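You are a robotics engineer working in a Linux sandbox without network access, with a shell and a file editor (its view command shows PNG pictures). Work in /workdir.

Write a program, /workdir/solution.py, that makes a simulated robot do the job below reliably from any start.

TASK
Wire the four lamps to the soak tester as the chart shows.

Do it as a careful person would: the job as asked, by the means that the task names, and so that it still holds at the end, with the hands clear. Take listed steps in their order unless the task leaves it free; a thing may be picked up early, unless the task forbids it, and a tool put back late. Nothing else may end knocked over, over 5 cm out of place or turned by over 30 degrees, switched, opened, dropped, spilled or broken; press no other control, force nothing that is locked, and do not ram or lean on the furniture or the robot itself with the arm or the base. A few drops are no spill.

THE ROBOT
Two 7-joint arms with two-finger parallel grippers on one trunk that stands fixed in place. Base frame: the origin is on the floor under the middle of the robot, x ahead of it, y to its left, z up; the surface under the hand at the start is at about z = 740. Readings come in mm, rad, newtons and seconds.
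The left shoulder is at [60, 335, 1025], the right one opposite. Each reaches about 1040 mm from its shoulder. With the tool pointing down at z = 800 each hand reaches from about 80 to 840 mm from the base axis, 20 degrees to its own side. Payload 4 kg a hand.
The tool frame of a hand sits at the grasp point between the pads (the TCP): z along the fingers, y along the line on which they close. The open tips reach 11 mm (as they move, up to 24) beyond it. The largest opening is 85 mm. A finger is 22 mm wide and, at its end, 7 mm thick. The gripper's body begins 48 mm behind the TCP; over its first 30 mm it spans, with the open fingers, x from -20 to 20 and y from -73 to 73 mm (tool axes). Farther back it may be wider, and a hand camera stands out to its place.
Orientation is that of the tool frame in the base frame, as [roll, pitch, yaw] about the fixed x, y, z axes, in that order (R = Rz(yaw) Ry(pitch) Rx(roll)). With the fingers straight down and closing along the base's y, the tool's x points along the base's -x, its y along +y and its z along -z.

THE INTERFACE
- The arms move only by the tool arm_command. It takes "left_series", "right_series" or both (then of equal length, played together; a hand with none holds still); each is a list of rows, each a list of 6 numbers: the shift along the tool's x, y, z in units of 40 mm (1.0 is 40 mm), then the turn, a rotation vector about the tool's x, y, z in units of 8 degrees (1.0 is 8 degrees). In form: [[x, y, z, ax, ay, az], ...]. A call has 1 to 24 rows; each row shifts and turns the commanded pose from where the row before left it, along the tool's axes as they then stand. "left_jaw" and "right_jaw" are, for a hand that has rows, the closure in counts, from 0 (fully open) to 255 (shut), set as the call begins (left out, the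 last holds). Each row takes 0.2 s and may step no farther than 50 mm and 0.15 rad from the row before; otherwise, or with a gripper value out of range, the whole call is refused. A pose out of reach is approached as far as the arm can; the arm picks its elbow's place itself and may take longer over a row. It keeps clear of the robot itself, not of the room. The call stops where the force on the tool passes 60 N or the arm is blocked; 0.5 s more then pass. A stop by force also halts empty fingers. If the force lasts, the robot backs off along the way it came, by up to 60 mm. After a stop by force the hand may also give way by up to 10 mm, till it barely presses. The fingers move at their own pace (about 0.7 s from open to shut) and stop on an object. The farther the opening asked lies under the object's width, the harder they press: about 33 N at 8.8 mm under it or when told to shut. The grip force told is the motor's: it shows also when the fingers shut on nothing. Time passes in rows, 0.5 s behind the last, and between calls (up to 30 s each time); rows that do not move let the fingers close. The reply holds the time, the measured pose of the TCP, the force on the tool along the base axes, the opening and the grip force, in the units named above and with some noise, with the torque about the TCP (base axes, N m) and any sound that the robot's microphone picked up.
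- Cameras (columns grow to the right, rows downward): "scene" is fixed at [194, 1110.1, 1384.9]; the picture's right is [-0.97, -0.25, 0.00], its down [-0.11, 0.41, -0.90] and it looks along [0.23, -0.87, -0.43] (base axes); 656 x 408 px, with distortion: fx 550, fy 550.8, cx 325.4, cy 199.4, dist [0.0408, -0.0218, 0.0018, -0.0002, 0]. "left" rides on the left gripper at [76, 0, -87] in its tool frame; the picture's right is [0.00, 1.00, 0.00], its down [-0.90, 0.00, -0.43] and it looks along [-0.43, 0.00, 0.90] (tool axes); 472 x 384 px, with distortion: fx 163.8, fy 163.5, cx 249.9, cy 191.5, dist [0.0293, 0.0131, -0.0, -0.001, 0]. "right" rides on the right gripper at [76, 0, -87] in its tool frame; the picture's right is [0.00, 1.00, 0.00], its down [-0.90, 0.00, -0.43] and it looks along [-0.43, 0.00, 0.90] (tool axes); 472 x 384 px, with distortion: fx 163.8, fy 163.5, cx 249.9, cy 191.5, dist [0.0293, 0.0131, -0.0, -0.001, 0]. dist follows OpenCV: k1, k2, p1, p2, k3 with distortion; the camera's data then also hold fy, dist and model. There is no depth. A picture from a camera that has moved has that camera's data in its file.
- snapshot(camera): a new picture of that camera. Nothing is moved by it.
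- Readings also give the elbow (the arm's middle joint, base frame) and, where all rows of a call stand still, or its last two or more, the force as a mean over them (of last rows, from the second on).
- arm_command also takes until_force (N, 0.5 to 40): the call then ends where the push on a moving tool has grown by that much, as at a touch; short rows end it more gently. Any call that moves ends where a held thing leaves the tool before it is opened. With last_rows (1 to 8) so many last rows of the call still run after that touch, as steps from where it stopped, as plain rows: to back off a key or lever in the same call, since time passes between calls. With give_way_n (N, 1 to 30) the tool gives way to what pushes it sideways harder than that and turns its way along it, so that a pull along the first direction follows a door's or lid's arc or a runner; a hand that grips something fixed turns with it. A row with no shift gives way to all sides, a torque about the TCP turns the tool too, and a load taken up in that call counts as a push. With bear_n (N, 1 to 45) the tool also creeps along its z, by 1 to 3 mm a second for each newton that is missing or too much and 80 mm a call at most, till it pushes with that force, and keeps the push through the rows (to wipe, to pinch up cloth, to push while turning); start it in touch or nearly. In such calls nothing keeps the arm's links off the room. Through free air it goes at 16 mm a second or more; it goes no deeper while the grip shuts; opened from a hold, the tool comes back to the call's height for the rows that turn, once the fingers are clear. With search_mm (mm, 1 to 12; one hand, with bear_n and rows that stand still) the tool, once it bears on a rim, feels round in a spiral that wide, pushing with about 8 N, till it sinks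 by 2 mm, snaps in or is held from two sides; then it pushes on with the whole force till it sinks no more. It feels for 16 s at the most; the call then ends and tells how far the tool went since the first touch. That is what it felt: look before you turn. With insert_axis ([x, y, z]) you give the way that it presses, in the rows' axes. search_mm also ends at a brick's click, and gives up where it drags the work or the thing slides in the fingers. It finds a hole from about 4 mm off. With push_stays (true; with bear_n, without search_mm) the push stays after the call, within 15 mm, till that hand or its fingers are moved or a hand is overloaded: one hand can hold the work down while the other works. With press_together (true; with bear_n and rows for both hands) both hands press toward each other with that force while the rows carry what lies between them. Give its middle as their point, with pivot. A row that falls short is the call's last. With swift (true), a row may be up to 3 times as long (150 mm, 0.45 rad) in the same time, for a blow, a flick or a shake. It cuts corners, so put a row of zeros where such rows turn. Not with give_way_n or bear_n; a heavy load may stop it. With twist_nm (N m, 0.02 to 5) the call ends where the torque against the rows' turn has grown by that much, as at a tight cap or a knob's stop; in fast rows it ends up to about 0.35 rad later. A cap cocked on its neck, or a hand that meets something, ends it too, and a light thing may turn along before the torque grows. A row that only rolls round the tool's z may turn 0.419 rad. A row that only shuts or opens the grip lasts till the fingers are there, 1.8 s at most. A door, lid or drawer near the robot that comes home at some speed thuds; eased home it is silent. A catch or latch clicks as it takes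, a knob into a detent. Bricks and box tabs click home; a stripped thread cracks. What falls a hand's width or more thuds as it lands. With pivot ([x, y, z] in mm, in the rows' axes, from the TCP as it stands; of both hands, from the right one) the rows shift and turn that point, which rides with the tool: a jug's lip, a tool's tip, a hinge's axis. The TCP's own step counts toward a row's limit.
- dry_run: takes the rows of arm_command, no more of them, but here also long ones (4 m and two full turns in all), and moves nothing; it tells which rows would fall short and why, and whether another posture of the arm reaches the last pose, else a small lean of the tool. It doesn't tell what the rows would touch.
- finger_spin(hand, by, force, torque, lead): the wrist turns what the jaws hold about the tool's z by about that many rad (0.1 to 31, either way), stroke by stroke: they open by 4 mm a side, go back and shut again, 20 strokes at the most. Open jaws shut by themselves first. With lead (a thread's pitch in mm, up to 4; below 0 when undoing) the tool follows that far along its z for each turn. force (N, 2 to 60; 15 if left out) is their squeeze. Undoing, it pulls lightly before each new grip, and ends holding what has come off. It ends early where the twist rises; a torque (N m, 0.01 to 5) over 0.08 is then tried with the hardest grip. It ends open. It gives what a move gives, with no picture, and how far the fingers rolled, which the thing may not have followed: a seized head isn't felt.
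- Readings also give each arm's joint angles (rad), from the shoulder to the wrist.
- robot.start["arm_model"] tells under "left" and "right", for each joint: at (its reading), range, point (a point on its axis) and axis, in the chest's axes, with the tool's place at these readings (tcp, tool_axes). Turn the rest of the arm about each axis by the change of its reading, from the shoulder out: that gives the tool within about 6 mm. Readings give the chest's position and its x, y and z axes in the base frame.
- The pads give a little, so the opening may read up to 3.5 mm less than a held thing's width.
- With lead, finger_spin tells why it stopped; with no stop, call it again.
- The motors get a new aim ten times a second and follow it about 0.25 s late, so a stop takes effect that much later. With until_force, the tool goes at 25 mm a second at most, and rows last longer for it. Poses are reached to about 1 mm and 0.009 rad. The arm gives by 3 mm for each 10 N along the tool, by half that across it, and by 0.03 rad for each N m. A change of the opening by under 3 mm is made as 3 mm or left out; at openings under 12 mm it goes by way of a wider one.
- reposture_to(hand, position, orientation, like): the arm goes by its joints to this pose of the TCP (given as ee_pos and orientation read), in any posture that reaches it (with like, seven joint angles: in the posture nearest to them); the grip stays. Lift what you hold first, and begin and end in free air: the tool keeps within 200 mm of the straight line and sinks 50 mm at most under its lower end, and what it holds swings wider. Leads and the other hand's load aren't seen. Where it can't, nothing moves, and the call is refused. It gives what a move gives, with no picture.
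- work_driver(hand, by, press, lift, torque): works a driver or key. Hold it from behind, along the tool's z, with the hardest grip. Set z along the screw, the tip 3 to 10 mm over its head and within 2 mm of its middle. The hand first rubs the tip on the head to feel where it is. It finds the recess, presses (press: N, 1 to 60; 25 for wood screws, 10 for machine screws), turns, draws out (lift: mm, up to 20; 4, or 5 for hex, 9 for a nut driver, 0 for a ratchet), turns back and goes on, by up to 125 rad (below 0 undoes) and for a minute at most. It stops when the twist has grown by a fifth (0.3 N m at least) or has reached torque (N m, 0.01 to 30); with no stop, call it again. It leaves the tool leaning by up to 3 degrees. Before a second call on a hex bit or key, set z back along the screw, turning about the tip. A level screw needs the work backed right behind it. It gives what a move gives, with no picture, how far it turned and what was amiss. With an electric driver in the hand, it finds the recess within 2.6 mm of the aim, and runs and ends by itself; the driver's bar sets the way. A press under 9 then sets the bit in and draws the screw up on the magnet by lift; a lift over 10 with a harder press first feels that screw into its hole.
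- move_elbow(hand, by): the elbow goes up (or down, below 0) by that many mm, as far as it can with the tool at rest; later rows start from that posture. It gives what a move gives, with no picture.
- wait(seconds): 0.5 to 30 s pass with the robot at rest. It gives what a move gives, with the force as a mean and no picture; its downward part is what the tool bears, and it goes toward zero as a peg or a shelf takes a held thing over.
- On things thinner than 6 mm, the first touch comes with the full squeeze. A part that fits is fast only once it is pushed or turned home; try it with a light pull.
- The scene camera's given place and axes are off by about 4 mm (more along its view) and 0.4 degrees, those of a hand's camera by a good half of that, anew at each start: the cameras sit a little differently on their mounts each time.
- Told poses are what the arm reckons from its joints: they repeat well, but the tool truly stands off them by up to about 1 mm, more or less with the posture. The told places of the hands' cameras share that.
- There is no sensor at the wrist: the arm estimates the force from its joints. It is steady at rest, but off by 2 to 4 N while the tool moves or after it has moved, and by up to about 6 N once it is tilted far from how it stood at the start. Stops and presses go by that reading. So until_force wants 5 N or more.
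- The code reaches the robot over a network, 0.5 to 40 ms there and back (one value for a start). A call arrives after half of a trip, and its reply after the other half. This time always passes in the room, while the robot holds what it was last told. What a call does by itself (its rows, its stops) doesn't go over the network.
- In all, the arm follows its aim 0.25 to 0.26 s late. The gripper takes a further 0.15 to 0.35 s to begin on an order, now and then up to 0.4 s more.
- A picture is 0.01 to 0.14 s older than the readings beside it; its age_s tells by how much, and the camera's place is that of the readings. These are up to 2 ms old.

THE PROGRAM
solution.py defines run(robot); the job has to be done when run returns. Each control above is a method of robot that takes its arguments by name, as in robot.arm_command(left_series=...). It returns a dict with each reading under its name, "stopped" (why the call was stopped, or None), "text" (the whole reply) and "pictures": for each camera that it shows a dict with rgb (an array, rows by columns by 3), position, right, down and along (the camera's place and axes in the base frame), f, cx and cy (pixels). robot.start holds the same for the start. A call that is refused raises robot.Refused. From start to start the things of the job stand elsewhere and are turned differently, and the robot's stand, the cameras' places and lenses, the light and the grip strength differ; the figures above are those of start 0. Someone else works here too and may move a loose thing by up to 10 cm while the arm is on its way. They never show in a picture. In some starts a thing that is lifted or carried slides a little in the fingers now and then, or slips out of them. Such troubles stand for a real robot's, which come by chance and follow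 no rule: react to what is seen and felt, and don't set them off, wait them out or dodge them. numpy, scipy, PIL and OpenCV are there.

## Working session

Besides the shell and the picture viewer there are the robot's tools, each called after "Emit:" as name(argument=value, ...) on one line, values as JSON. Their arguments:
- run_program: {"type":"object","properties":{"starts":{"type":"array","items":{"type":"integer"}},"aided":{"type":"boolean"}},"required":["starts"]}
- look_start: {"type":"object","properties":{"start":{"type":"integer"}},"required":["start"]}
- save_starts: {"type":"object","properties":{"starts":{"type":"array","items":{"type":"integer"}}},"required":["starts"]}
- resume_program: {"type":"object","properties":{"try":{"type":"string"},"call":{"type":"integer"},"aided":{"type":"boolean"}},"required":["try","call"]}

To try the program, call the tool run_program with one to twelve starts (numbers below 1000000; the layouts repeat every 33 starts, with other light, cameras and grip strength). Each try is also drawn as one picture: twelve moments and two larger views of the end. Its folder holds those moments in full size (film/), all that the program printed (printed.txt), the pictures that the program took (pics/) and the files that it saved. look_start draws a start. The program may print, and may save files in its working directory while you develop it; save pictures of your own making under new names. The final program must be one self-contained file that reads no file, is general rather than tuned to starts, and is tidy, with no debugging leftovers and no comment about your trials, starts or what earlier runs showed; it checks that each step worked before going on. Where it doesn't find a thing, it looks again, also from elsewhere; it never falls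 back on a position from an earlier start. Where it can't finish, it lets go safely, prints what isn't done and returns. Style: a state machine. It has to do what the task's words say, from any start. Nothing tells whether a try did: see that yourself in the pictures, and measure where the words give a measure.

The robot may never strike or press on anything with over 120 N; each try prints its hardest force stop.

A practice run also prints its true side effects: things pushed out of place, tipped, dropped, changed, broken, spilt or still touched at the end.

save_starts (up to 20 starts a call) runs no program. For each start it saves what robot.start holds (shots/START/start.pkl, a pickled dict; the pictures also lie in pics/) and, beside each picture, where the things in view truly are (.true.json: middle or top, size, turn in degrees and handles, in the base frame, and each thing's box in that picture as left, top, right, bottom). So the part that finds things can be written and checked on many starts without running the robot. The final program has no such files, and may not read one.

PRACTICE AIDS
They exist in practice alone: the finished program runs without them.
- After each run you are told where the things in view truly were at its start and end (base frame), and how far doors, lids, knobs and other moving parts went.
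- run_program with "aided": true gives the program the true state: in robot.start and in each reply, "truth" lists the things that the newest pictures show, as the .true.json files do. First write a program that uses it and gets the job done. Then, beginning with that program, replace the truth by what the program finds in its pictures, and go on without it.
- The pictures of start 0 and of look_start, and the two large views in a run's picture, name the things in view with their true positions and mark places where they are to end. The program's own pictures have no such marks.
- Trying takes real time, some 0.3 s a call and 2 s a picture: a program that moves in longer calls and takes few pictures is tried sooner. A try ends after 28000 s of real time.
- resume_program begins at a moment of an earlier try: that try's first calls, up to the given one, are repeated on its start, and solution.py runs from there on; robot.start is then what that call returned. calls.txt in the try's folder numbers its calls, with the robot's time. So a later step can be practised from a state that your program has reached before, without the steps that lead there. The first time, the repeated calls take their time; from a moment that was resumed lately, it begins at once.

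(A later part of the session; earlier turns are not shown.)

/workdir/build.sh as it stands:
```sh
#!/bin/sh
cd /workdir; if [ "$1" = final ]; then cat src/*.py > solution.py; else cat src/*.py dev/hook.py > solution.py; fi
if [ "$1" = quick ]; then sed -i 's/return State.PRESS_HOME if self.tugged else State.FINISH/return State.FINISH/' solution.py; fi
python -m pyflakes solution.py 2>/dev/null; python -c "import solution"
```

```bash
cd /workdir && cat src/c_vision.py src/d_plugs.py; cat dev/hook.py
```

```text
# ---------------------------------------------------------------- pictures

class View:
    """A picture with the pose of the camera that took it."""

    def __init__(self, picture, mount=None):
        self.rgb = np.asarray(picture["rgb"], np.float32)
        self.told = Pose(picture["position"],
                         np.column_stack([picture[axis] for axis in ("right", "down", "along")]))
        self.pose = self.told @ (mount or Pose())
        self.focal = np.array([picture["f"], picture.get("fy", picture["f"])])
        self.centre = np.array([picture["cx"], picture["cy"]])
        self.dist = np.array(picture.get("dist", np.zeros(5)), float)
        self.last_row = self.rgb.shape[0] - 1 if mount is None else CLEAR_ROWS
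        self.white = np.full(3, 110.0, np.float32)
        self.tints = {}

    def distort(self, flat):
        k1, k2, p1, p2, k3 = self.dist
        x, y = flat[..., 0], flat[..., 1]
        r2 = x * x + y * y
        gain = 1 + r2 * (k1 + r2 * (k2 + r2 * k3))
        return np.stack([x * gain + 2 * p1 * x * y + p2 * (r2 + 2 * x * x),
                         y * gain + 2 * p2 * x * y + p1 * (r2 + 2 * y * y)], -1)

    def project(self, points, pose=None):
        local = (pose or self.pose).inward(points)
        flat = np.clip(local[..., :2] / np.maximum(local[..., 2:], 1e-3), -1.6, 1.6)
        return self.distort(flat) * self.focal + self.centre

    def flatten(self, pixels):
        """Pixels as undistorted coordinates at unit distance."""
        bent = (np.asarray(pixels, float) - self.centre) / self.focal
        flat = bent
        for _ in range(8):
            flat = flat + 0.7 * (bent - self.distort(flat))
        return flat

    @cached_property
    def rays(self):
        """The direction in which each pixel looks."""
        rows, columns = np.indices(self.rgb.shape[:2])
        rays = np.dstack([self.flatten(np.dstack([columns, rows])), np.ones(rows.shape)]) @ self.pose.R.T
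        return rays / np.linalg.norm(rays, axis=2, keepdims=True)

    def sees(self, points):
        column, row = np.moveaxis(self.project(points), -1, 0)
        return (column > 1) & (column < self.rgb.shape[1] - 2) & (row > 1) & (row < self.last_row)

    def sample(self, image, points):
        """The image's values at a row or a grid of points in space."""
        pixels = self.project(points).astype(np.float32)
        values = cv2.remap(image, pixels.reshape(len(pixels), -1, 2), None, cv2.INTER_LINEAR)
        return values.reshape(pixels.shape[:-1] + image.shape[2:])

    def balance(self, bench):
        """Takes the colour of the bench, at those of the points that are in view, as grey."""
        seen = bench[self.sees(bench)]
        if len(seen) > 30:
            self.white = np.maximum(np.median(self.sample(self.rgb, seen), 0), 10).astype(np.float32)

    @property
    def grey(self):
        return (self.rgb / self.white)[..., :2].mean(2)

    def sort_colours(self, frame):
        """Works out how much of each pixel shows each lead's colour, from 0 to 1."""
        balanced = cv2.GaussianBlur(self.rgb / self.white, (0, 0), 0.6)
        hue, saturation, value = cv2.split(cv2.cvtColor(balanced, cv2.COLOR_RGB2HSV))
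        camera, rays = frame.inward(self.pose.p), self.rays @ frame.R
        front = camera - rays * min(camera[0], -1.0) / np.maximum(rays[..., :1], 1e-6)
        on_tester = (np.abs(front[..., 1]) < LAMP_Y[1] - LAMP_HALF_WIDTH) & (front[..., 2] > -4)
        for colour, wanted in HUES.items():
            # The tester's housing is a dull blue itself.
            dull = np.where(on_tester, 0.40, 0.16) if colour == "blue" else 0.16
            off_hue = np.abs((hue - wanted + 180) % 360 - 180)
            chroma = (saturation * value * ramp(off_hue, 26, 18)
                      * ramp(saturation, dull, dull + 0.12)).astype(np.float32)
            full = cv2.dilate(chroma, cv2.getStructuringElement(cv2.MORPH_ELLIPSE, (5, 5)))
            self.tints[colour] = ramp(chroma / np.maximum(full, 0.3), 0.2, 0.8)


# ---------------------------------------------------------------- the rig

def rig_pattern():
    """Points of the rig, and how much lighter than average they look."""
    rows = []
    for y in LAMP_Y:
        rows += [(x, y + dy, LAMP_HEIGHT, 0.85) for x, dy in ((50, 0), (20, 0), (80, 0), (50, 30), (50, -30))]
        rows += [(0, y + dy, 15, 0.15) for dy in (-38, 0, 38)]
        rows += [(-25, y + dy, 0, -0.15) for dy in (-38, 20, 38)]
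    for y in (-100, -50, 0, 50, 100):
        rows += [(0, y, 15, -0.55), (0, y, 50, -0.55), (-25, y, 0, -0.15),
                 (15, y, TESTER_HEIGHT, -0.15), (100, y, TESTER_HEIGHT, -0.15)]
    for y in (400, -400):
        rows += [(50, y, LAMP_HEIGHT, -0.25), (0, y, 15, -0.15)]
    rows = np.array(rows, float)
    return rows[:, :3], rows[:, 3]


def locate_rig(views):
    """The rig's rough frame, from the dark tester between the light lamps, or None."""
    points, weights = rig_pattern()
    greys = [cv2.GaussianBlur(view.grey, (0, 0), 1) for view in views]

    def scores(trials):
        placed = np.einsum("tij,pj->tpi", turn(np.outer(trials[:, 2], UP)), points)
        placed += np.c_[trials[:, :2], np.full(len(trials), BENCH_HEIGHT)][:, None]
        total = 0
        for view, grey in zip(views, greys):
            light = view.sample(grey, placed)
            total = total + ((light > 0.42) * (np.clip(light, 0.5, 1.8) - 1.15)) @ weights
        return total / len(views)

    trials = lattice(np.arange(450, 900, 15), np.arange(-240, 241, 15), np.arange(-20, 21, 5) * DEG)
    for spacing in (4.0, 1.2, 0.0):
        found = np.concatenate([scores(part) for part in np.array_split(trials, 8)])
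        best = trials[np.argmax(found)]
        trials = best + lattice(*[range(-5, 6)] * 3) * (1, 1, DEG / 4) * spacing
    return level_pose((best[0], best[1], BENCH_HEIGHT), best[2]) if found.max() > 8 else None


def upright_patch(view, frame, middle, half_width, half_height, grain):
    """The grey picture of an upright rectangle on the rig's front, seen square on."""
    across = np.arange(half_width, -half_width - grain / 2, -grain)
    down = np.arange(half_height, -half_height - grain / 2, -grain)
    offsets = np.stack(np.broadcast_arrays(0.0, across[None], down[:, None]), -1)
    return view.sample(view.grey, middle + offsets @ frame.R.T)


def spot_socket(view, frame, expected, ringed, leeway):
    """The pixel of a socket within `leeway` of where it is expected, or None."""
    grain, half = 0.5, 16.0 if ringed else 9.0
    if not view.sees(expected + UP * half):
        return None
    span = np.arange(-half, half + grain / 2, grain)
    radius = np.hypot(span[None], span[:, None])
    model = ramp(radius, 2.0, 5.0) * (ramp(radius, 15.0, 11.0).clip(0.25) if ringed else 1.0)
    patch = upright_patch(view, frame, expected, half + leeway, half + leeway, grain)
    match = cv2.matchTemplate(patch, model.astype(np.float32), cv2.TM_CCOEFF_NORMED)
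    _, likeness, _, (column, row) = cv2.minMaxLoc(match)
    if likeness < 0.7 or patch[row:row + len(span), column:column + len(span)].std() < 0.04:
        return None
    return view.project(expected + frame.R @ (0.0, leeway - column * grain, leeway - row * grain))


class Rig:
    """The tester and the lamps.  Sockets 0 to 3 are the tester's, 4 to 7 the lamps', from the left."""

    DRAWING = lattice([0.0], PORT_Y + LAMP_Y, [SOCKET_Z])

    def __init__(self, frame):
        self.frame = frame
        self.places = self.DRAWING.copy()
        self.sightings = []

    @property
    def bench(self):
        return self.frame.p[2]

    def socket(self, index):
        return self.frame @ Pose(self.places[index])

    @staticmethod
    def name(index):
        return f"port {'ABCD'[index]}" if index < len(PORT_Y) else f"lamp {index - len(PORT_Y) + 1}"

    def sockets_on(self, side):
        """The sockets to the left (1) or to the right (-1) of the middle, from the middle outward."""
        return np.argsort(side * self.places[:, 1])[len(self.places) // 2:].tolist()

    def seat(self, index):
        """The pose of a plug that is home in that socket."""
        return self.socket(index) @ Pose((-BODY_HALF_LENGTH, 0, 0))

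    def boxes(self):
        """The housings and the tabs that hold the lamps down, each as a pose and half its size."""
        rows = np.array([(80, 0, 0, 80, TESTER_HALF_WIDTH, TESTER_HEIGHT)]
                        + [(50, y, 0, 50, LAMP_HALF_WIDTH, LAMP_HEIGHT) for y in LAMP_Y]
                        + [(0, y, 0, 20, 9, 0) for y in LAMP_Y])
        return [(self.frame @ Pose(row[:3]), row[3:]) for row in rows]

    def floor(self, height):
        """A grid of points, 2 mm apart, that high over the bench before the boxes."""
        xs, ys = np.arange(BENCH_FRONT, -4, 2.0), np.arange(-BENCH_HALF_WIDTH, BENCH_HALF_WIDTH, 2.0)
        return self.frame.outward(lattice(xs, ys, [height])).reshape(len(xs), len(ys), 3)

    def times_seen(self):
        return np.bincount([index for _, _, index, _ in self.sightings], minlength=len(self.places))

    def measure(self, looks, leeway):
        """Fits the sockets' places and the hand cameras' mounts to (arm, view) pairs."""
        self.sightings = []
        for (arm, view), index in itertools.product(looks, range(len(self.places))):
            place = self.socket(index).p
            sight = self.frame.R.T @ (place - view.pose.p)
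            if sight[0] > 0.5 * np.linalg.norm(sight):
                pixel = spot_socket(view, self.frame, place, index < len(PORT_Y), leeway)
                if pixel is not None:
                    self.sightings.append((arm, view, index, pixel))
        if len(self.sightings) < 3:
            return
        arms = list(dict.fromkeys(arm for arm, _ in looks))
        spread = np.r_[30, 30, 1.0, 5 * DEG, [1.0, 2.0, 0.3] * len(LAMP_Y),
                       [2.0, 2.0, 3.0, 0.3 * DEG, 0.3 * DEG, 0.3 * DEG] * len(arms)]
        origin, heading = self.frame.at_height(BENCH_HEIGHT).p, self.frame.heading

        def unpack(unknowns):
            values = unknowns * spread
            places = self.DRAWING + np.r_[np.zeros(12), values[4:16]].reshape(-1, 3)
            mounts = {arm: Pose(v[:3], turn(v[3:])) for arm, v in zip(arms, values[16:].reshape(-1, 6))}
            return level_pose(origin + values[:3], heading + values[3]), places, mounts

        def misfit(unknowns):
            frame, places, mounts = unpack(unknowns)
            errors = np.concatenate([view.project(frame.outward(places[index]), view.told @ mounts[arm]) - pixel
                                     for arm, view, index, pixel in self.sightings]) / 0.35
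            return np.r_[errors / (1 + errors ** 2 / 4) ** 0.25, unknowns]

        self.frame, self.places, mounts = unpack(least_squares(misfit, np.zeros(len(spread))).x)
        for arm, view in looks:
            arm.mount = mounts[arm]
            view.pose = view.told @ arm.mount
        self.sightings = [(arm, view, index, pixel) for arm, view, index, pixel in self.sightings
                          if np.linalg.norm(view.project(self.socket(index).p) - pixel) < 1.5]

    def labels(self, index):
        """Pictures of the letter or digit that is printed by a socket, 24 pixels high."""
        offset, height = ((0, 0, 25.0), 22.0) if index < len(PORT_Y) else ((0, -33.5, 28.5), 24.0)
        middle = self.socket(index).outward(offset)
        return [upright_patch(view, self.frame, middle, height * 0.42, height * 0.55, height / 24)
                for _, view, seen, _ in self.sightings if seen == index and view.sees(middle + UP * height / 2)]


# ---------------------------------------------------------------- the chart

def chart_bar(view, colour):
    """The left and right end of the chart's bar of that colour, undistorted, or None."""
    mask = (view.tints[colour][:view.last_row] > 0.5).astype(np.uint8)
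    count, parts = cv2.connectedComponents(mask)
    bars = []
    for part in range(1, count):
        points = view.flatten(np.argwhere(parts == part)[:, ::-1])
        if len(points) < 80:
            continue
        middle = points.mean(0)
        _, spread, (axis, _) = np.linalg.svd(points - middle, full_matrices=False)
        if spread[0] > 12 * spread[1] and abs(axis[0]) > 0.9:
            half = axis * np.sign(axis[0]) * spread[0] * np.sqrt(3 / len(points))
            bars.append((len(points), [middle + half, middle - half]))
    return np.array(max(bars, key=lambda bar: bar[0])[1]) if bars else None


def read_chart(view, rig):
    """For each colour, the sockets whose labels match those at the ends of its bar, or None."""
    bars = {colour: chart_bar(view, colour) for colour in HUES}
    if any(ends is None for ends in bars.values()):
        return None
    # Lengths on the sheet are given for bars of 196 mm; the camera sees it upside down.
    colours = sorted(bars, key=lambda colour: -bars[colour][:, 1].mean())
    lines = 58.5 * np.arange(len(colours))
    to_picture, _ = cv2.findHomography(lattice(lines, [0, 196])[:, ::-1].copy(),
                                       np.vstack([bars[colour] for colour in colours]))

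    def sign(x, y, height):
        sheet = np.stack(np.meshgrid(np.arange(-16, 17), np.arange(-17, 18)), -1) * height / 24 + (x, y)
        pixels = view.distort(cv2.perspectiveTransform(sheet, to_picture)) * view.focal + view.centre
        return cv2.remap(view.grey, pixels.astype(np.float32), None, cv2.INTER_LINEAR)

    matched = []
    for x, height, sockets in ((-31, 36.0, range(0, 4)), (298, 29.0, range(4, 8))):
        labels = [rig.labels(index) for index in sockets]
        likeness = np.array([[max((cv2.matchTemplate(sign(x, y - 10, height), label, cv2.TM_CCOEFF_NORMED).max()
                                   for label in pictures), default=0.0) for pictures in labels] for y in lines])
        rows, columns = linear_sum_assignment(-likeness)
        if np.sort(likeness[rows, columns])[1] < 0.6:
            return None
        matched.append([sockets[column] for column in columns])
    return dict(zip(colours, zip(*matched)))


# ---------------------------------------------------------------- the plugs

# Body, sleeve, cable end and pin: the middle along x, half the length, half the width, the edges' radius.
PLUG_PARTS = ((0, BODY_HALF_LENGTH, BODY_HALF_WIDTH, 1.7), (-20, 5, 3.1, 0), (-29, 4, 1.9, 0), (20, 5, 2.3, 0))

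# How far a plug may differ from a guess at it: along and about its own x, y and z.
LYING_FLAT = (8, 8, 0, 0, 0, 0.5)
LYING_ANYHOW = (8, 8, 8, 0.2, 0.4, 0.5)
UP_OR_DOWN = (0, 1, 5, 0, 0, 0)
LENGTHWISE = (5, 1, 0, 0, 0, 0)
GOOD_FIT = 0.17


@dataclass(eq=False)
class Plug:
    colour: str
    pose: Pose
    misfit: float

    @property
    def box(self):
        return self.pose, np.array([BODY_HALF_LENGTH + PIN_LENGTH, BODY_HALF_WIDTH, BODY_HALF_WIDTH])

    def is_near(self, other, distance):
        return self.colour == other.colour and np.linalg.norm(self.pose.p - other.pose.p) < distance


def outline_gaps(pose, camera, rays):
    """How far each ray passes outside each of a plug's parts."""
    rays = rays @ pose.R
    slant, gaps = np.abs(rays), []
    for middle, length, width, rounding in PLUG_PARTS:
        moment = np.abs(np.cross(pose.inward(camera) - (middle, 0, 0), rays))
        reach = (slant[:, [1, 2, 0]] * (width - rounding, length, width)
                 + slant[:, [2, 0, 1]] * (width - rounding, width, length))
        gaps.append(((moment - reach) / np.sqrt(1.000001 - rays ** 2) - (rounding, 0, 0)).max(1))
    return gaps


def window_round(view, pose):
    """The part of a picture in which a plug at that pose appears."""
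    corners = view.project(pose.outward(lattice((-32, 26), (-14, 14), (-14, 14))))
    (left, top), (right, bottom) = np.maximum([corners.min(0), corners.max(0) + 1], 0).astype(int)
    return np.s_[top:min(bottom, view.last_row), left:right]


def set_aside(view, colour, pose):
    """Takes a plug that is in its socket out of its colour's map, lest it pass for a loose one."""
    window = window_round(view, pose)
    tint = view.tints[colour][window]
    gaps = np.minimum.reduce(outline_gaps(pose, view.pose.p, view.rays[window].reshape(-1, 3)))
    own = tint * (gaps < 3.5).reshape(tint.shape)
    view.tints.setdefault("seated", np.zeros_like(view.tints[colour]))[window] += own
    tint -= own


def cable_cover(view, plug, points):
    """The share of the points, given in the plug's frame, at which a lead shows that is not the plug itself."""
    places = plug.pose.outward(points)
    distances = np.linalg.norm(places - view.pose.p, axis=1)
    gaps = np.minimum.reduce(outline_gaps(plug.pose, view.pose.p, (places - view.pose.p) / distances[:, None])[:3])
    itself = (gaps < 1.5 * distances / view.focal[0]) | ((points[:, 0] < -25) & (np.abs(points[:, 1]) < 8))
    return np.mean(sum(view.sample(tint, places) * ~(itself & (colour == plug.colour))
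                       for colour, tint in view.tints.items()))


class Outline:
    """The pixels of one view round a plug that is supposed at a pose."""

    def __init__(self, view, colour, pose):
        self.camera = view.pose.p
        self.grain = view.pose.inward(pose.p)[2] / view.focal[0]
        window = window_round(view, pose)
        rays = view.rays[window].reshape(-1, 3)
        others = sum(tint[window] for name, tint in view.tints.items() if name != colour).ravel()
        body, sleeve, _, pin = outline_gaps(pose, self.camera, rays)
        near = (np.minimum(np.minimum(body, sleeve), pin + 3) < 4 + self.grain) & (others < 0.1)
        self.rays, self.seen = rays[near], view.tints[colour][window].ravel()[near]

    def errors(self, pose, swell=0.0):
        body, sleeve, cable, pin = (gap / self.grain for gap in outline_gaps(pose, self.camera, self.rays))
        inside = swell - np.minimum(body, np.minimum(sleeve, cable))
        if pose.inward(self.camera)[0] > BODY_HALF_LENGTH:
            inside = np.minimum(inside, swell + pin)
        return 0.5 + 0.5 * np.tanh(1.3 * inside) - self.seen


def fit_plug(views, colour, guess, freedom):
    """The plug that suits the views best; `freedom` is how far it may shift and turn in the guess's axes."""
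    spread = np.r_[freedom, 0.3]
    for _ in range(2):
        outlines = [Outline(view, colour, guess) for view in views]
        area = sum(outline.seen.sum() for outline in outlines)
        if area < 20:
            return Plug(colour, guess, np.inf)

        def errors(unknowns):
            values = unknowns * spread
            pose = guess @ Pose(values[:3], turn(values[3:6]))
            return pose, np.concatenate([outline.errors(pose, values[6]) for outline in outlines])

        best = least_squares(lambda unknowns: np.r_[errors(unknowns)[1] / 0.4, unknowns], np.zeros(7),
                             ftol=1e-3, max_nfev=15).x
        guess, left_over = errors(best)
    return Plug(colour, guess, (np.sum(left_over ** 2) + 0.16 * best[6] ** 2) / area)


def locate_plug(views, rig, plug, rises=(0,)):
    """The plug as several views show it: a cable may hold it off the bench, or aslant."""
    sight = views[0].pose.p - plug.pose.p
    seen = min((fit_plug(views, plug.colour, plug.pose.shifted(sight * rise / sight[2]), LYING_ANYHOW)
                for rise in rises), key=lambda fitted: fitted.misfit)
    if seen.misfit > 2 * GOOD_FIT:
        return plug
    pose, lying = seen.pose, rig.bench + BODY_HALF_WIDTH
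    if pose.p[2] < lying + 2.5 and abs(pose.pitch) < 5 * DEG:
        return replace(seen, pose=level_pose(pose.p, pose.heading).at_height(lying))
    return replace(seen, pose=level_pose(pose.p, pose.heading, pose.pitch))


def find_plugs(view, rig, colour):
    """The plugs of that colour that lie on the bench, the clearest first."""
    spots = rig.floor(BODY_HALF_WIDTH)
    bulk = cv2.GaussianBlur(view.sample(view.tints[colour], spots) * view.sees(spots), (0, 0), 3.2)
    peaks = (bulk > 0.5) & (bulk == cv2.dilate(bulk, np.ones((9, 9), np.uint8)))
    plugs = []
    for spot in spots[peaks][np.argsort(-bulk[peaks])[:6]]:
        trials = [level_pose(spot, heading) for heading in np.arange(0, 180, 12) * DEG]
        along = max(trials, key=lambda pose: view.sample(
            view.tints[colour], pose.outward(lattice(range(-21, 22, 3), (-3, 0, 3), [0]))).sum())
        plugs.append(min((fit_plug([view], colour, level_pose(spot, along.heading + flip), LYING_FLAT)
                          for flip in (0, np.pi)), key=lambda plug: plug.misfit))
    distinct = []
    for plug in sorted(plugs, key=lambda plug: plug.misfit):
        if rig.frame.inward(plug.pose.p)[0] < -2 and not any(plug.is_near(other, 10) for other in distinct):
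            distinct.append(plug)
    return distinct


def find_stretches(view, rig, colour):
    """Places where that colour's cable lies straight, each as a stand-in for a plug; its misfit is the clutter."""
    tint, leads = view.tints[colour], sum(view.tints.values())
    spots = rig.floor(CABLE_RADIUS)[10:]
    spots = spots[(view.sample(tint, spots) > 0.7) & view.sees(spots)]
    headings = np.arange(0, 180, 10) * DEG
    lines = lattice(range(-16, 17, 4), [0], [0]) @ turn(np.outer(-headings, UP))
    beside = lattice(range(-16, 17, 2), np.r_[-26:-5:2, 6:27:2], [0])
    stretches = []
    for spot in spots[::len(spots) // 120 + 1]:
        straightness = view.sample(tint, spot + lines).mean(1)
        pose = level_pose(spot, headings[np.argmax(straightness)])
        if straightness.max() > 0.7:
            clutter = view.sample(leads, pose.outward(beside)).mean()
            stretches.append(Plug(colour, pose.at_height(rig.bench + BODY_HALF_WIDTH), clutter))
    return stretches




# ---- development wrapper
import pickle as _pk, time as _tm, traceback as _tb, builtins as _bi
_OUT = []
def _say(*a): _OUT.append(' '.join(str(x) for x in a))
def print(*a):
    _say('!!', *a)
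    if a[0] in ('wired', 'CRASH'): _bi.print(*a)
def _f(v, n=1): return '[' + ' '.join(f'{x:.{n}f}' for x in v) + ']'
def _ps(p): return _f(p.p) + _f(Rotation.from_matrix(p.R).as_euler('xyz', degrees=True))
class _Spy:
    def __init__(s, robot):
        s._r = robot; s.start = robot.start; s.Refused = robot.Refused; s.log = []; s.last = robot.start; s.n = 0; s.tag = ''; s.truth = None
    def __getattr__(s, name):
        fn = getattr(s._r, name)
        def call(**kw):
            s.n += 1
            try: rep = fn(**kw)
            except s.Refused as e:
                _say(f'  #{s.n} {name} REFUSED {e}'); raise
            if name == 'snapshot':
                cam = kw['camera']; pic = dict(rep['pictures'][cam])
                pic['rgb'] = cv2.imencode('.png', pic['rgb'])[1]
                s.truth = rep.get('truth')
                s.log.append(dict(tag=s.tag, n=s.n, cam=cam, pic=pic, truth=rep.get('truth'), fits=[], rep={k: v for k, v in s.last.items() if k not in ('pictures', 'truth', 'text')}))
                _say(f'  #{s.n} pic {len(s.log)-1} {cam}')
            elif name != 'dry_run':
                s.last = rep
                h = kw.get('hand') or ('left' if 'left_series' in kw else 'right')
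                std = ('clock', '_ee_pos', '_orientation', '_contact_force', '_moment', '_finger_gap', '_finger_force', '_joint angles', '_elbow', 'chest', 'joints allow', 'mean force', 'stops so far')
                extra = [l[:110] for l in rep['text'].split('\n') if not any(k in l.split(':')[0] for k in std)]
                o = ' '.join(f'{k[-5:]}={v}' for k, v in kw.items() if 'series' not in k and k not in ('position', 'orientation', 'like', 'hand'))
                p = W.rig.frame.inward(rep[h + '_ee_pos']) if W.rig else rep[h + '_ee_pos']
                _say(f"  #{s.n} t{rep['clock']:.0f} {h[0]} {name if name!='arm_command' else len(kw[h+'_series'])} {o} p{_f(p)} F{_f(rep[h+'_contact_force'],0)} g{rep[h+'_finger_gap']} {' | '.join(extra)}")
            return rep
        return call
def _wrap_state(name):
    fn = getattr(Wiring, name)
    def g(self):
        e = self.errand
        SPY.tag = name + (f' {e.plug.colour} {e.socket}' if e else '')
        _say(name.upper(), *(self.bench.hoisted[-1:] + [f'p{len(SPY.log)}'] if name.endswith('_out') else []), *((e.plug.colour, e.socket, e.arm.name, 'grip', self.bench.grips.index(e.grip), 'k', _ps(self.rig.frame.inverse() @ e.plug.pose), '->', _ps(self.rig.frame.inverse() @ e.goal) if e.socket is None else '') if e and name in ('inspect', 'grasp') else ()))
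        if self.rig: SPY.extra['rig'] = (self.rig.frame.p, self.rig.frame.R, self.rig.places, {a.name: (a.mount.p, a.mount.R) for a in self.arms})
        if name == 'read_chart': _say(' rig', _ps(self.rig.frame), self.rig.times_seen())
        return fn(self)
    setattr(Wiring, name, g)
for _s in State:
    if _s is not State.DONE: _wrap_state(_s.name.lower())
_fit, _find = fit_plug, find_plugs
def _truth(colour, pose):
    T = [o for o in SPY.truth or [] if o['name'] == colour + ' plug']
    if not T: return ''
    o = min(T, key=lambda o: np.linalg.norm(pose.p - o['centre']))
    return f"truth {_f(pose.inward(o['centre']))} tilt {o['tilt']}"
def fit_plug(views, colour, guess, freedom):
    r = _fit(views, colour, guess, freedom)
    if freedom is not LYING_FLAT and freedom is not LYING_ANYHOW:
        _say(f'   fit {colour} {r.misfit:.3f} d{_ps(guess.inverse() @ r.pose)}', _truth(colour, guess))
        SPY.log[-1]['fits'].append((colour, guess.p, guess.R, r.pose.p, r.pose.R, r.misfit))
    return r
_locate = locate_plug
def locate_plug(views, rig, plug, *a):
    r = _locate(views, rig, plug, *a); raw = _fit(views, plug.colour, r.pose, LYING_ANYHOW)
    _say(f'   locate {len(views)} {plug.colour} {r.misfit:.3f} z{r.pose.p[2]-rig.bench:.1f} p{r.pose.pitch/DEG:.0f} raw{_ps(rig.frame.inverse() @ raw.pose)}', _truth(plug.colour, r.pose))
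    SPY.log[-1]['fits'].append((plug.colour, plug.pose.p, plug.pose.R, r.pose.p, r.pose.R, r.misfit))
    return r
def find_plugs(view, rig, colour):
    r = _find(view, rig, colour)
    _say(f'   found {colour}', ' | '.join(f'{p.misfit:.2f}{_f(rig.frame.inward(p.pose.p),0)}h{p.pose.heading/DEG:.0f}' for p in r[:3]))
    for p in r[:3]: SPY.log[-1]['fits'].append((colour, p.pose.p, p.pose.R, p.pose.p, p.pose.R, p.misfit))
    return r
def run(robot):
    global SPY, W
    SPY = _Spy(robot); SPY.extra = {}
    try:
        W = Wiring(SPY); W.run()
        SPY.tag = 'end'; SPY.snapshot(camera=W.arm.name)
        print('wired', len(W.bench.wired), 'rounds', W.rounds, 't', SPY.last['clock'])
    except Exception: _say(_tb.format_exc()); print('CRASH')
    finally:
        _pk.dump(dict(log=SPY.log, extra=SPY.extra), open('log.pkl', 'wb')); open('log.txt', 'w').write('\n'.join(_OUT) + '\n')
```

```bash
cd /workdir && ./build.sh && cat dev/sm.py
```

```text
import sys,re
for d in sys.argv[1:]:
    print('==',d); cur=''; st=''
    for l in open(d+'/log.txt'):
        l=l.rstrip()
        if l.startswith('!!'): l=re.sub(r'the \w+ arm did not arrive: (stopped in row \d+ \(\w+ hand\): )?|; the comm.*|( on| beside)? the \w+ plug','',l)
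        if re.match('[A-Z]',l): st=l.split()[0]
        if l.startswith(('DRAW_OUT','SHAKE')): print(cur); cur=l
        m=re.match(r'GRASP (\w+) (\w+) (\w+) grip (\d+) (\w+) \[(\S+) (\S+) \S+\]\[\S+ \S+ (\S+)\] -> ?(?:\[(\S+) (\S+) \S+\]\[\S+ \S+ (\S+)\])?',l)
        if m:
            print(cur); g=m.groups(); cur=f'{g[0][0]}>{g[1][0]} {g[2][0].upper()}{g[3]} ({float(g[5]):.0f},{float(g[6]):.0f},{float(g[7]):.0f})'+(f'->({float(g[8]):.0f},{float(g[9]):.0f},{float(g[10]):.0f})' if g[8] else '')
        m=re.search(r'#(\d+) pic (\d+)',l)
        if m and st=='GRASP' and '#' not in cur: cur+=f' #{m[1]}/p{m[2]}'
        m=re.search(r'truth (\[.*\]) tilt (\d+)',l)
        if m and st in('INSERT',) and (abs(int(m[2])-90)>4 or max(abs(float(x)) for x in m[1][1:-1].split())>2.5): cur+=f' T{m[1]}{m[2]}'
        m=re.search(r'heard: (.*)',l)
        if m: cur+=f' {st[:3] if st!="INSERT" else ""}:{m[1].split(" |")[0][:12]}'
        if l.startswith('!!'): cur+=(' '+l[:120]) if l[:120] not in cur else '+'
    print(cur)
```

Emit:
run_program(starts=[7], aided=true)

```text
start 7: the program ran to its end; ended at 674 s after 418 calls; force stops 0; side effects: none; picture: runs/020_start7/film.png
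truly, at the start (base frame, mm): red lead middle [430.0, 450.0, 742.0]; red plug middle [437.0, 291.0, 746.0], turned -103.0 degrees; red plug middle [486.0, 301.0, 746.0], turned -155.0 degrees; blue lead middle [512.0, -52.0, 743.0]; blue plug middle [589.0, 77.0, 746.0], turned -65.0 degrees; blue plug middle [637.0, 58.0, 746.0], turned -8.0 degrees; yellow lead middle [560.0, 244.0, 742.0]; yellow plug middle [471.0, 113.0, 746.0], turned -179.0 degrees; yellow plug middle [516.0, 92.0, 746.0], turned -45.0 degrees; green lead middle [499.0, -204.0, 743.0]; green plug middle [402.0, -78.0, 747.0], turned -56.0 degrees; green plug middle [449.0, -52.0, 746.0], turned -33.0 degrees
truly, at the end (base frame, mm): red lead middle [523.0, 21.0, 757.0]; red plug middle [662.0, -125.0, 782.0], turned 99.0 degrees; red plug middle [662.0, 155.0, 782.0], turned -162.0 degrees; blue lead middle [526.0, 259.0, 755.0]; blue plug middle [662.0, 410.0, 782.0], turned 46.0 degrees; blue plug middle [662.0, 105.0, 782.0], turned 64.0 degrees; yellow lead middle [528.0, -96.0, 755.0]; yellow plug middle [662.0, -250.0, 782.0], turned 180.0 degrees; yellow plug middle [662.0, 55.0, 782.0], turned -147.0 degrees; green lead middle [588.0, 181.0, 768.0]; green plug middle [662.0, 285.0, 782.0], turned -163.0 degrees; green plug middle [662.0, 5.0, 781.0], turned 90.0 degrees
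wired 8 rounds 20 t 674.4
```

```bash
cd /workdir && python dev/sm.py runs/020_start7
```

```text
== runs/020_start7

b>1 L2 (-39,-22,47) #37/p12 :snap
DRAW_OUT blue p19 DRA:pop :snap
y>2 R3 (-151,29,-122) #94/p27 :snap
r>0 L9 (-190,222,-79) #124/p35 :snap !! INSPECT: there is no way to take
SHAKE_OUT green p47
g>3 R0 (-164,-184,-97) #184/p51 :snap
b>4 L0 (-106,435,88) #211/p58 :snap
g>5 L12 (-143,-57,-89) #236/p65 T[0.3 -0.2 5.2]108 T[-2.1 -0.0 6.0]121 T[-4.6 -0.4 7.2]132 !! INSERT: has slid in the fingers
g>5 L3 (-122,189,136) #265/p72 :snap
y>7 R0 (-233,4,-110) #291/p78 :snap
r>6 R0 (-310,152,-155) #314/p84 :snap !! wired 8 rounds 20 t 674.4
```

View /workdir/runs/020_start7/film.png

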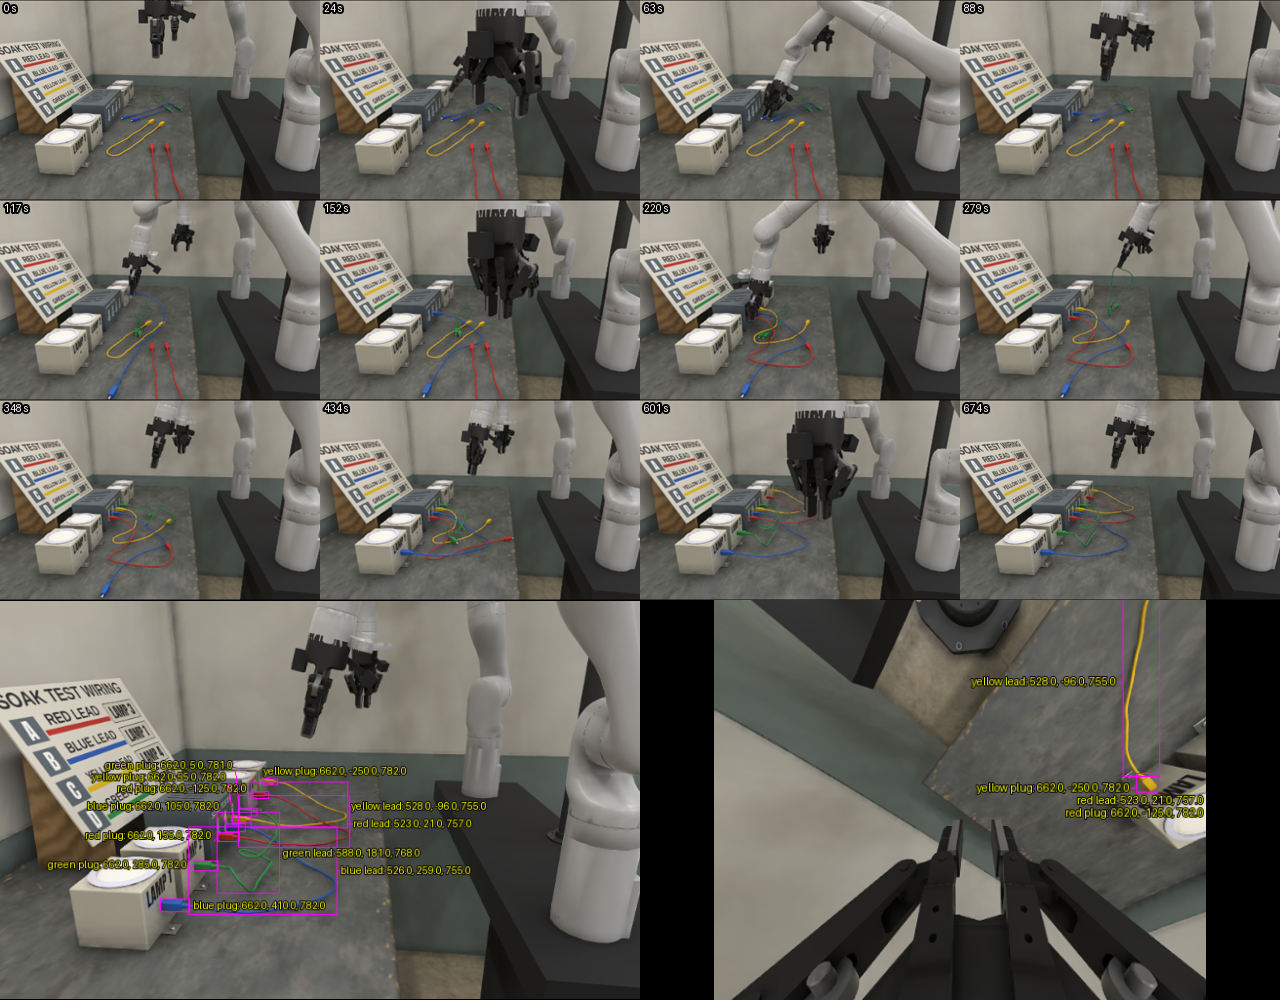

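Emit:
run_program(starts=[16,19,23,25,26,30,9,8], aided=true)

```text
start 16: the program ran to its end; ended at 752 s after 483 calls; force stops 0; side effects: none; picture: runs/021_start16/film.png
truly, at the start (base frame, mm): red lead middle [235.0, 129.0, 732.0]; red plug middle [279.0, -22.0, 746.0], turned -126.0 degrees; red plug middle [324.0, 0.0, 746.0], turned -153.0 degrees; blue lead middle [380.0, -223.0, 743.0]; blue plug middle [447.0, -79.0, 746.0], turned -28.0 degrees; blue plug middle [487.0, -108.0, 746.0], turned 52.0 degrees; yellow lead middle [481.0, 198.0, 742.0]; yellow plug middle [415.0, 64.0, 746.0], turned 38.0 degrees; yellow plug middle [458.0, 38.0, 746.0], turned 57.0 degrees; green lead middle [365.0, -331.0, 744.0]; green plug middle [283.0, -190.0, 747.0], turned -71.0 degrees; green plug middle [336.0, -179.0, 747.0], turned -60.0 degrees
truly, at the end (base frame, mm): red lead middle [440.0, -130.0, 758.0]; red plug middle [562.0, 5.0, 782.0], turned -26.0 degrees; red plug middle [562.0, -275.0, 782.0], turned -73.0 degrees; blue lead middle [446.0, 67.0, 759.0]; blue plug middle [562.0, 260.0, 782.0], turned -113.0 degrees; blue plug middle [562.0, -45.0, 782.0], turned 14.0 degrees; yellow lead middle [480.0, -190.0, 774.0]; yellow plug middle [562.0, -400.0, 782.0], turned -78.0 degrees; yellow plug middle [562.0, -95.0, 782.0], turned -72.0 degrees; green lead middle [454.0, -24.0, 779.0]; green plug middle [562.0, -145.0, 782.0], turned 111.0 degrees; green plug middle [562.0, 135.0, 782.0], turned 90.0 degrees
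wired 8 rounds 21 t 751.7

start 19: the program ran to its end; ended at 583 s after 382 calls; force stops 0; side effects: none; picture: runs/021_start19/film.png
truly, at the start (base frame, mm): red lead middle [425.0, 304.0, 742.0]; red plug middle [335.0, 173.0, 746.0], turned -140.0 degrees; red plug middle [380.0, 151.0, 746.0], turned 168.0 degrees; blue lead middle [494.0, -232.0, 744.0]; blue plug middle [568.0, -91.0, 747.0], turned -125.0 degrees; blue plug middle [609.0, -123.0, 747.0], turned -127.0 degrees; yellow lead middle [501.0, 274.0, 742.0]; yellow plug middle [455.0, 122.0, 746.0], turned -162.0 degrees; yellow plug middle [504.0, 115.0, 746.0], turned -28.0 degrees; green lead middle [519.0, -112.0, 743.0]; green plug middle [463.0, 37.0, 746.0], turned 171.0 degrees; green plug middle [512.0, 47.0, 746.0], turned -164.0 degrees
truly, at the end (base frame, mm): red lead middle [495.0, 17.0, 767.0]; red plug middle [612.0, -175.0, 782.0], turned -166.0 degrees; red plug middle [612.0, 105.0, 782.0], turned -159.0 degrees; blue lead middle [512.0, 182.0, 761.0]; blue plug middle [612.0, 55.0, 782.0], turned 11.0 degrees; blue plug middle [612.0, 360.0, 782.0], turned 2.0 degrees; yellow lead middle [504.0, -97.0, 757.0]; yellow plug middle [612.0, -300.0, 782.0], turned 176.0 degrees; yellow plug middle [612.0, 5.0, 782.0], turned -128.0 degrees; green lead middle [503.0, 58.0, 762.0]; green plug middle [612.0, 235.0, 782.0], turned -154.0 degrees; green plug middle [612.0, -45.0, 782.0], turned 90.0 degrees
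wired 8 rounds 19 t 582.7

start 23: the program ran to its end; ended at 776 s after 501 calls; force stops 0; side effects: none; picture: runs/021_start23/film.png
truly, at the start (base frame, mm): red lead middle [379.0, 126.0, 742.0]; red plug middle [387.0, -33.0, 746.0], turned -102.0 degrees; red plug middle [436.0, -23.0, 746.0], turned -155.0 degrees; blue lead middle [518.0, -292.0, 742.0]; blue plug middle [489.0, -147.0, 746.0], turned 139.0 degrees; blue plug middle [536.0, -131.0, 746.0], turned 107.0 degrees; yellow lead middle [516.0, 251.0, 742.0]; yellow plug middle [461.0, 115.0, 746.0], turned 30.0 degrees; yellow plug middle [504.0, 89.0, 746.0], turned 60.0 degrees; green lead middle [312.0, -191.0, 742.0]; green plug middle [272.0, -37.0, 746.0], turned -33.0 degrees; green plug middle [322.0, -32.0, 746.0], turned -9.0 degrees
truly, at the end (base frame, mm): red lead middle [422.0, -85.0, 757.0]; red plug middle [562.0, -225.0, 782.0], turned -177.0 degrees; red plug middle [562.0, 55.0, 782.0], turned -136.0 degrees; blue lead middle [455.0, 146.0, 787.0]; blue plug middle [562.0, 310.0, 782.0], turned -125.0 degrees; blue plug middle [562.0, 5.0, 781.0], turned 18.0 degrees; yellow lead middle [458.0, -213.0, 778.0]; yellow plug middle [562.0, -45.0, 781.0], turned -166.0 degrees; yellow plug middle [562.0, -350.0, 782.0], turned -65.0 degrees; green lead middle [426.0, 61.0, 762.0]; green plug middle [562.0, -95.0, 782.0], turned 20.0 degrees; green plug middle [562.0, 185.0, 782.0], turned -121.0 degrees
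wired 8 rounds 22 t 775.8

start 25: the program ran to its end; ended at 768 s after 473 calls; force stops 0; side effects: none; picture: runs/021_start25/film.png
truly, at the start (base frame, mm): red lead middle [436.0, 282.0, 742.0]; red plug middle [421.0, 124.0, 746.0], turned -111.0 degrees; red plug middle [471.0, 128.0, 746.0], turned -163.0 degrees; blue lead middle [521.0, -84.0, 744.0]; blue plug middle [462.0, 60.0, 746.0], turned 101.0 degrees; blue plug middle [510.0, 71.0, 746.0], turned 115.0 degrees; yellow lead middle [527.0, 336.0, 742.0]; yellow plug middle [528.0, 178.0, 746.0], turned -145.0 degrees; yellow plug middle [578.0, 186.0, 746.0], turned -11.0 degrees; green lead middle [466.0, -189.0, 742.0]; green plug middle [495.0, -33.0, 746.0], turned 67.0 degrees; green plug middle [542.0, -50.0, 746.0], turned -49.0 degrees
truly, at the end (base frame, mm): red lead middle [523.0, 17.0, 756.0]; red plug middle [662.0, -125.0, 782.0], turned 168.0 degrees; red plug middle [662.0, 155.0, 782.0], turned 113.0 degrees; blue lead middle [560.0, 254.0, 758.0]; blue plug middle [662.0, 105.0, 782.0], turned -137.0 degrees; blue plug middle [662.0, 410.0, 782.0], turned 1.0 degrees; yellow lead middle [527.0, -96.0, 757.0]; yellow plug middle [662.0, -250.0, 782.0], turned -174.0 degrees; yellow plug middle [662.0, 55.0, 782.0], turned -150.0 degrees; green lead middle [564.0, 146.0, 775.0]; green plug middle [662.0, 285.0, 782.0], turned -90.0 degrees; green plug middle [662.0, 5.0, 782.0], turned 30.0 degrees
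wired 8 rounds 23 t 768.1

start 26: the program ran to its end; ended at 779 s after 476 calls; force stops 0; side effects: none; picture: runs/021_start26/film.png
truly, at the start (base frame, mm): red lead middle [542.0, 290.0, 744.0]; red plug middle [448.0, 161.0, 746.0], turned 98.0 degrees; red plug middle [493.0, 139.0, 746.0], turned 47.0 degrees; blue lead middle [687.0, -200.0, 780.0]; blue plug middle [600.0, -87.0, 746.0], turned 19.0 degrees; blue plug middle [643.0, -61.0, 746.0], turned 126.0 degrees; yellow lead middle [490.0, 291.0, 743.0]; yellow plug middle [545.0, 146.0, 747.0], turned -61.0 degrees; yellow plug middle [599.0, 169.0, 746.0], turned 140.0 degrees; green lead middle [563.0, -188.0, 742.0]; green plug middle [499.0, -43.0, 746.0], turned -12.0 degrees; green plug middle [547.0, -30.0, 746.0], turned 4.0 degrees
truly, at the end (base frame, mm): red lead middle [606.0, 2.0, 778.0]; red plug middle [712.0, -125.0, 782.0], turned 167.0 degrees; red plug middle [712.0, 155.0, 782.0], turned 84.0 degrees; blue lead middle [577.0, 248.0, 755.0]; blue plug middle [712.0, 410.0, 782.0], turned 118.0 degrees; blue plug middle [712.0, 105.0, 782.0], turned 29.0 degrees; yellow lead middle [590.0, -86.0, 767.0]; yellow plug middle [712.0, -250.0, 782.0], turned 33.0 degrees; yellow plug middle [712.0, 55.0, 782.0], turned 68.0 degrees; green lead middle [573.0, 143.0, 758.0]; green plug middle [712.0, 285.0, 782.0], turned 167.0 degrees; green plug middle [712.0, 5.0, 782.0], turned -6.0 degrees
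wired 8 rounds 23 t 779.0

start 30: the program ran to its end; ended at 915 s after 601 calls; force stops 0; side effects: none; picture: runs/021_start30/film.png
truly, at the start (base frame, mm): red lead middle [301.0, 191.0, 739.0]; red plug middle [359.0, 44.0, 746.0], turned -138.0 degrees; red plug middle [402.0, 69.0, 746.0], turned -154.0 degrees; blue lead middle [414.0, -273.0, 744.0]; blue plug middle [467.0, -125.0, 746.0], turned -54.0 degrees; blue plug middle [512.0, -147.0, 746.0], turned -160.0 degrees; yellow lead middle [541.0, 190.0, 742.0]; yellow plug middle [533.0, 32.0, 746.0], turned -148.0 degrees; yellow plug middle [583.0, 37.0, 746.0], turned -14.0 degrees; green lead middle [434.0, -319.0, 744.0]; green plug middle [349.0, -185.0, 746.0], turned 92.0 degrees; green plug middle [394.0, -165.0, 747.0], turned -68.0 degrees
truly, at the end (base frame, mm): red lead middle [487.0, -95.0, 766.0]; red plug middle [612.0, 5.0, 783.0], turned 9.0 degrees; red plug middle [611.0, -275.0, 781.0], turned -11.0 degrees; blue lead middle [491.0, 68.0, 769.0]; blue plug middle [612.0, 260.0, 782.0], turned 56.0 degrees; blue plug middle [612.0, -45.0, 782.0], turned 173.0 degrees; yellow lead middle [502.0, -245.0, 760.0]; yellow plug middle [612.0, -95.0, 782.0], turned 5.0 degrees; yellow plug middle [612.0, -400.0, 782.0], turned -92.0 degrees; green lead middle [479.0, 4.0, 764.0]; green plug middle [612.0, 135.0, 782.0], turned 90.0 degrees; green plug middle [612.0, -145.0, 781.0], turned 90.0 degrees
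wired 8 rounds 25 t 915.1

start 9: the program ran to its end; ended at 456 s after 307 calls; force stops 0; side effects: none; picture: runs/021_start9/film.png
truly, at the start (base frame, mm): red lead middle [445.0, 226.0, 742.0]; red plug middle [463.0, 68.0, 746.0], turned -99.0 degrees; red plug middle [511.0, 81.0, 746.0], turned -151.0 degrees; blue lead middle [632.0, -336.0, 742.0]; blue plug middle [589.0, -183.0, 746.0], turned -99.0 degrees; blue plug middle [638.0, -177.0, 746.0], turned -135.0 degrees; yellow lead middle [573.0, 175.0, 742.0]; yellow plug middle [568.0, 16.0, 746.0], turned -147.0 degrees; yellow plug middle [617.0, 22.0, 746.0], turned -13.0 degrees; green lead middle [447.0, -354.0, 742.0]; green plug middle [478.0, -198.0, 746.0], turned -56.0 degrees; green plug middle [525.0, -216.0, 746.0], turned -35.0 degrees
truly, at the end (base frame, mm): red lead middle [573.0, -133.0, 756.0]; red plug middle [712.0, -275.0, 782.0], turned -176.0 degrees; red plug middle [712.0, 5.0, 781.0], turned 173.0 degrees; blue lead middle [578.0, 104.0, 756.0]; blue plug middle [712.0, 260.0, 782.0], turned 8.0 degrees; blue plug middle [712.0, -45.0, 782.0], turned -34.0 degrees; yellow lead middle [578.0, -245.0, 754.0]; yellow plug middle [711.0, -400.0, 781.0], turned 165.0 degrees; yellow plug middle [712.0, -95.0, 782.0], turned -180.0 degrees; green lead middle [573.0, -6.0, 757.0]; green plug middle [711.0, 135.0, 781.0], turned 11.0 degrees; green plug middle [712.0, -145.0, 782.0], turned -40.0 degrees
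wired 8 rounds 16 t 456.4

start 8: the program ran to its end; ended at 545 s after 359 calls; force stops 0; side effects: none; picture: runs/021_start8/film.png
truly, at the start (base frame, mm): red lead middle [377.0, 229.0, 742.0]; red plug middle [420.0, 77.0, 746.0], turned -155.0 degrees; red plug middle [466.0, 97.0, 746.0], turned -157.0 degrees; blue lead middle [626.0, -260.0, 742.0]; blue plug middle [586.0, -119.0, 746.0], turned 150.0 degrees; blue plug middle [631.0, -97.0, 746.0], turned 105.0 degrees; yellow lead middle [566.0, 147.0, 742.0]; yellow plug middle [494.0, 16.0, 746.0], turned 42.0 degrees; yellow plug middle [535.0, -12.0, 746.0], turned 54.0 degrees; green lead middle [458.0, -197.0, 742.0]; green plug middle [398.0, -50.0, 746.0], turned -25.0 degrees; green plug middle [447.0, -39.0, 746.0], turned -2.0 degrees
truly, at the end (base frame, mm): red lead middle [523.0, -34.0, 757.0]; red plug middle [662.0, -175.0, 782.0], turned -177.0 degrees; red plug middle [662.0, 105.0, 782.0], turned 111.0 degrees; blue lead middle [555.0, 240.0, 755.0]; blue plug middle [661.0, 55.0, 781.0], turned 8.0 degrees; blue plug middle [662.0, 360.0, 782.0], turned 83.0 degrees; yellow lead middle [528.0, -151.0, 756.0]; yellow plug middle [661.0, -300.0, 781.0], turned -177.0 degrees; yellow plug middle [662.0, 5.0, 782.0], turned 144.0 degrees; green lead middle [524.0, 93.0, 755.0]; green plug middle [662.0, 235.0, 782.0], turned -7.0 degrees; green plug middle [662.0, -45.0, 782.0], turned -78.0 degrees
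wired 8 rounds 17 t 544.8
```

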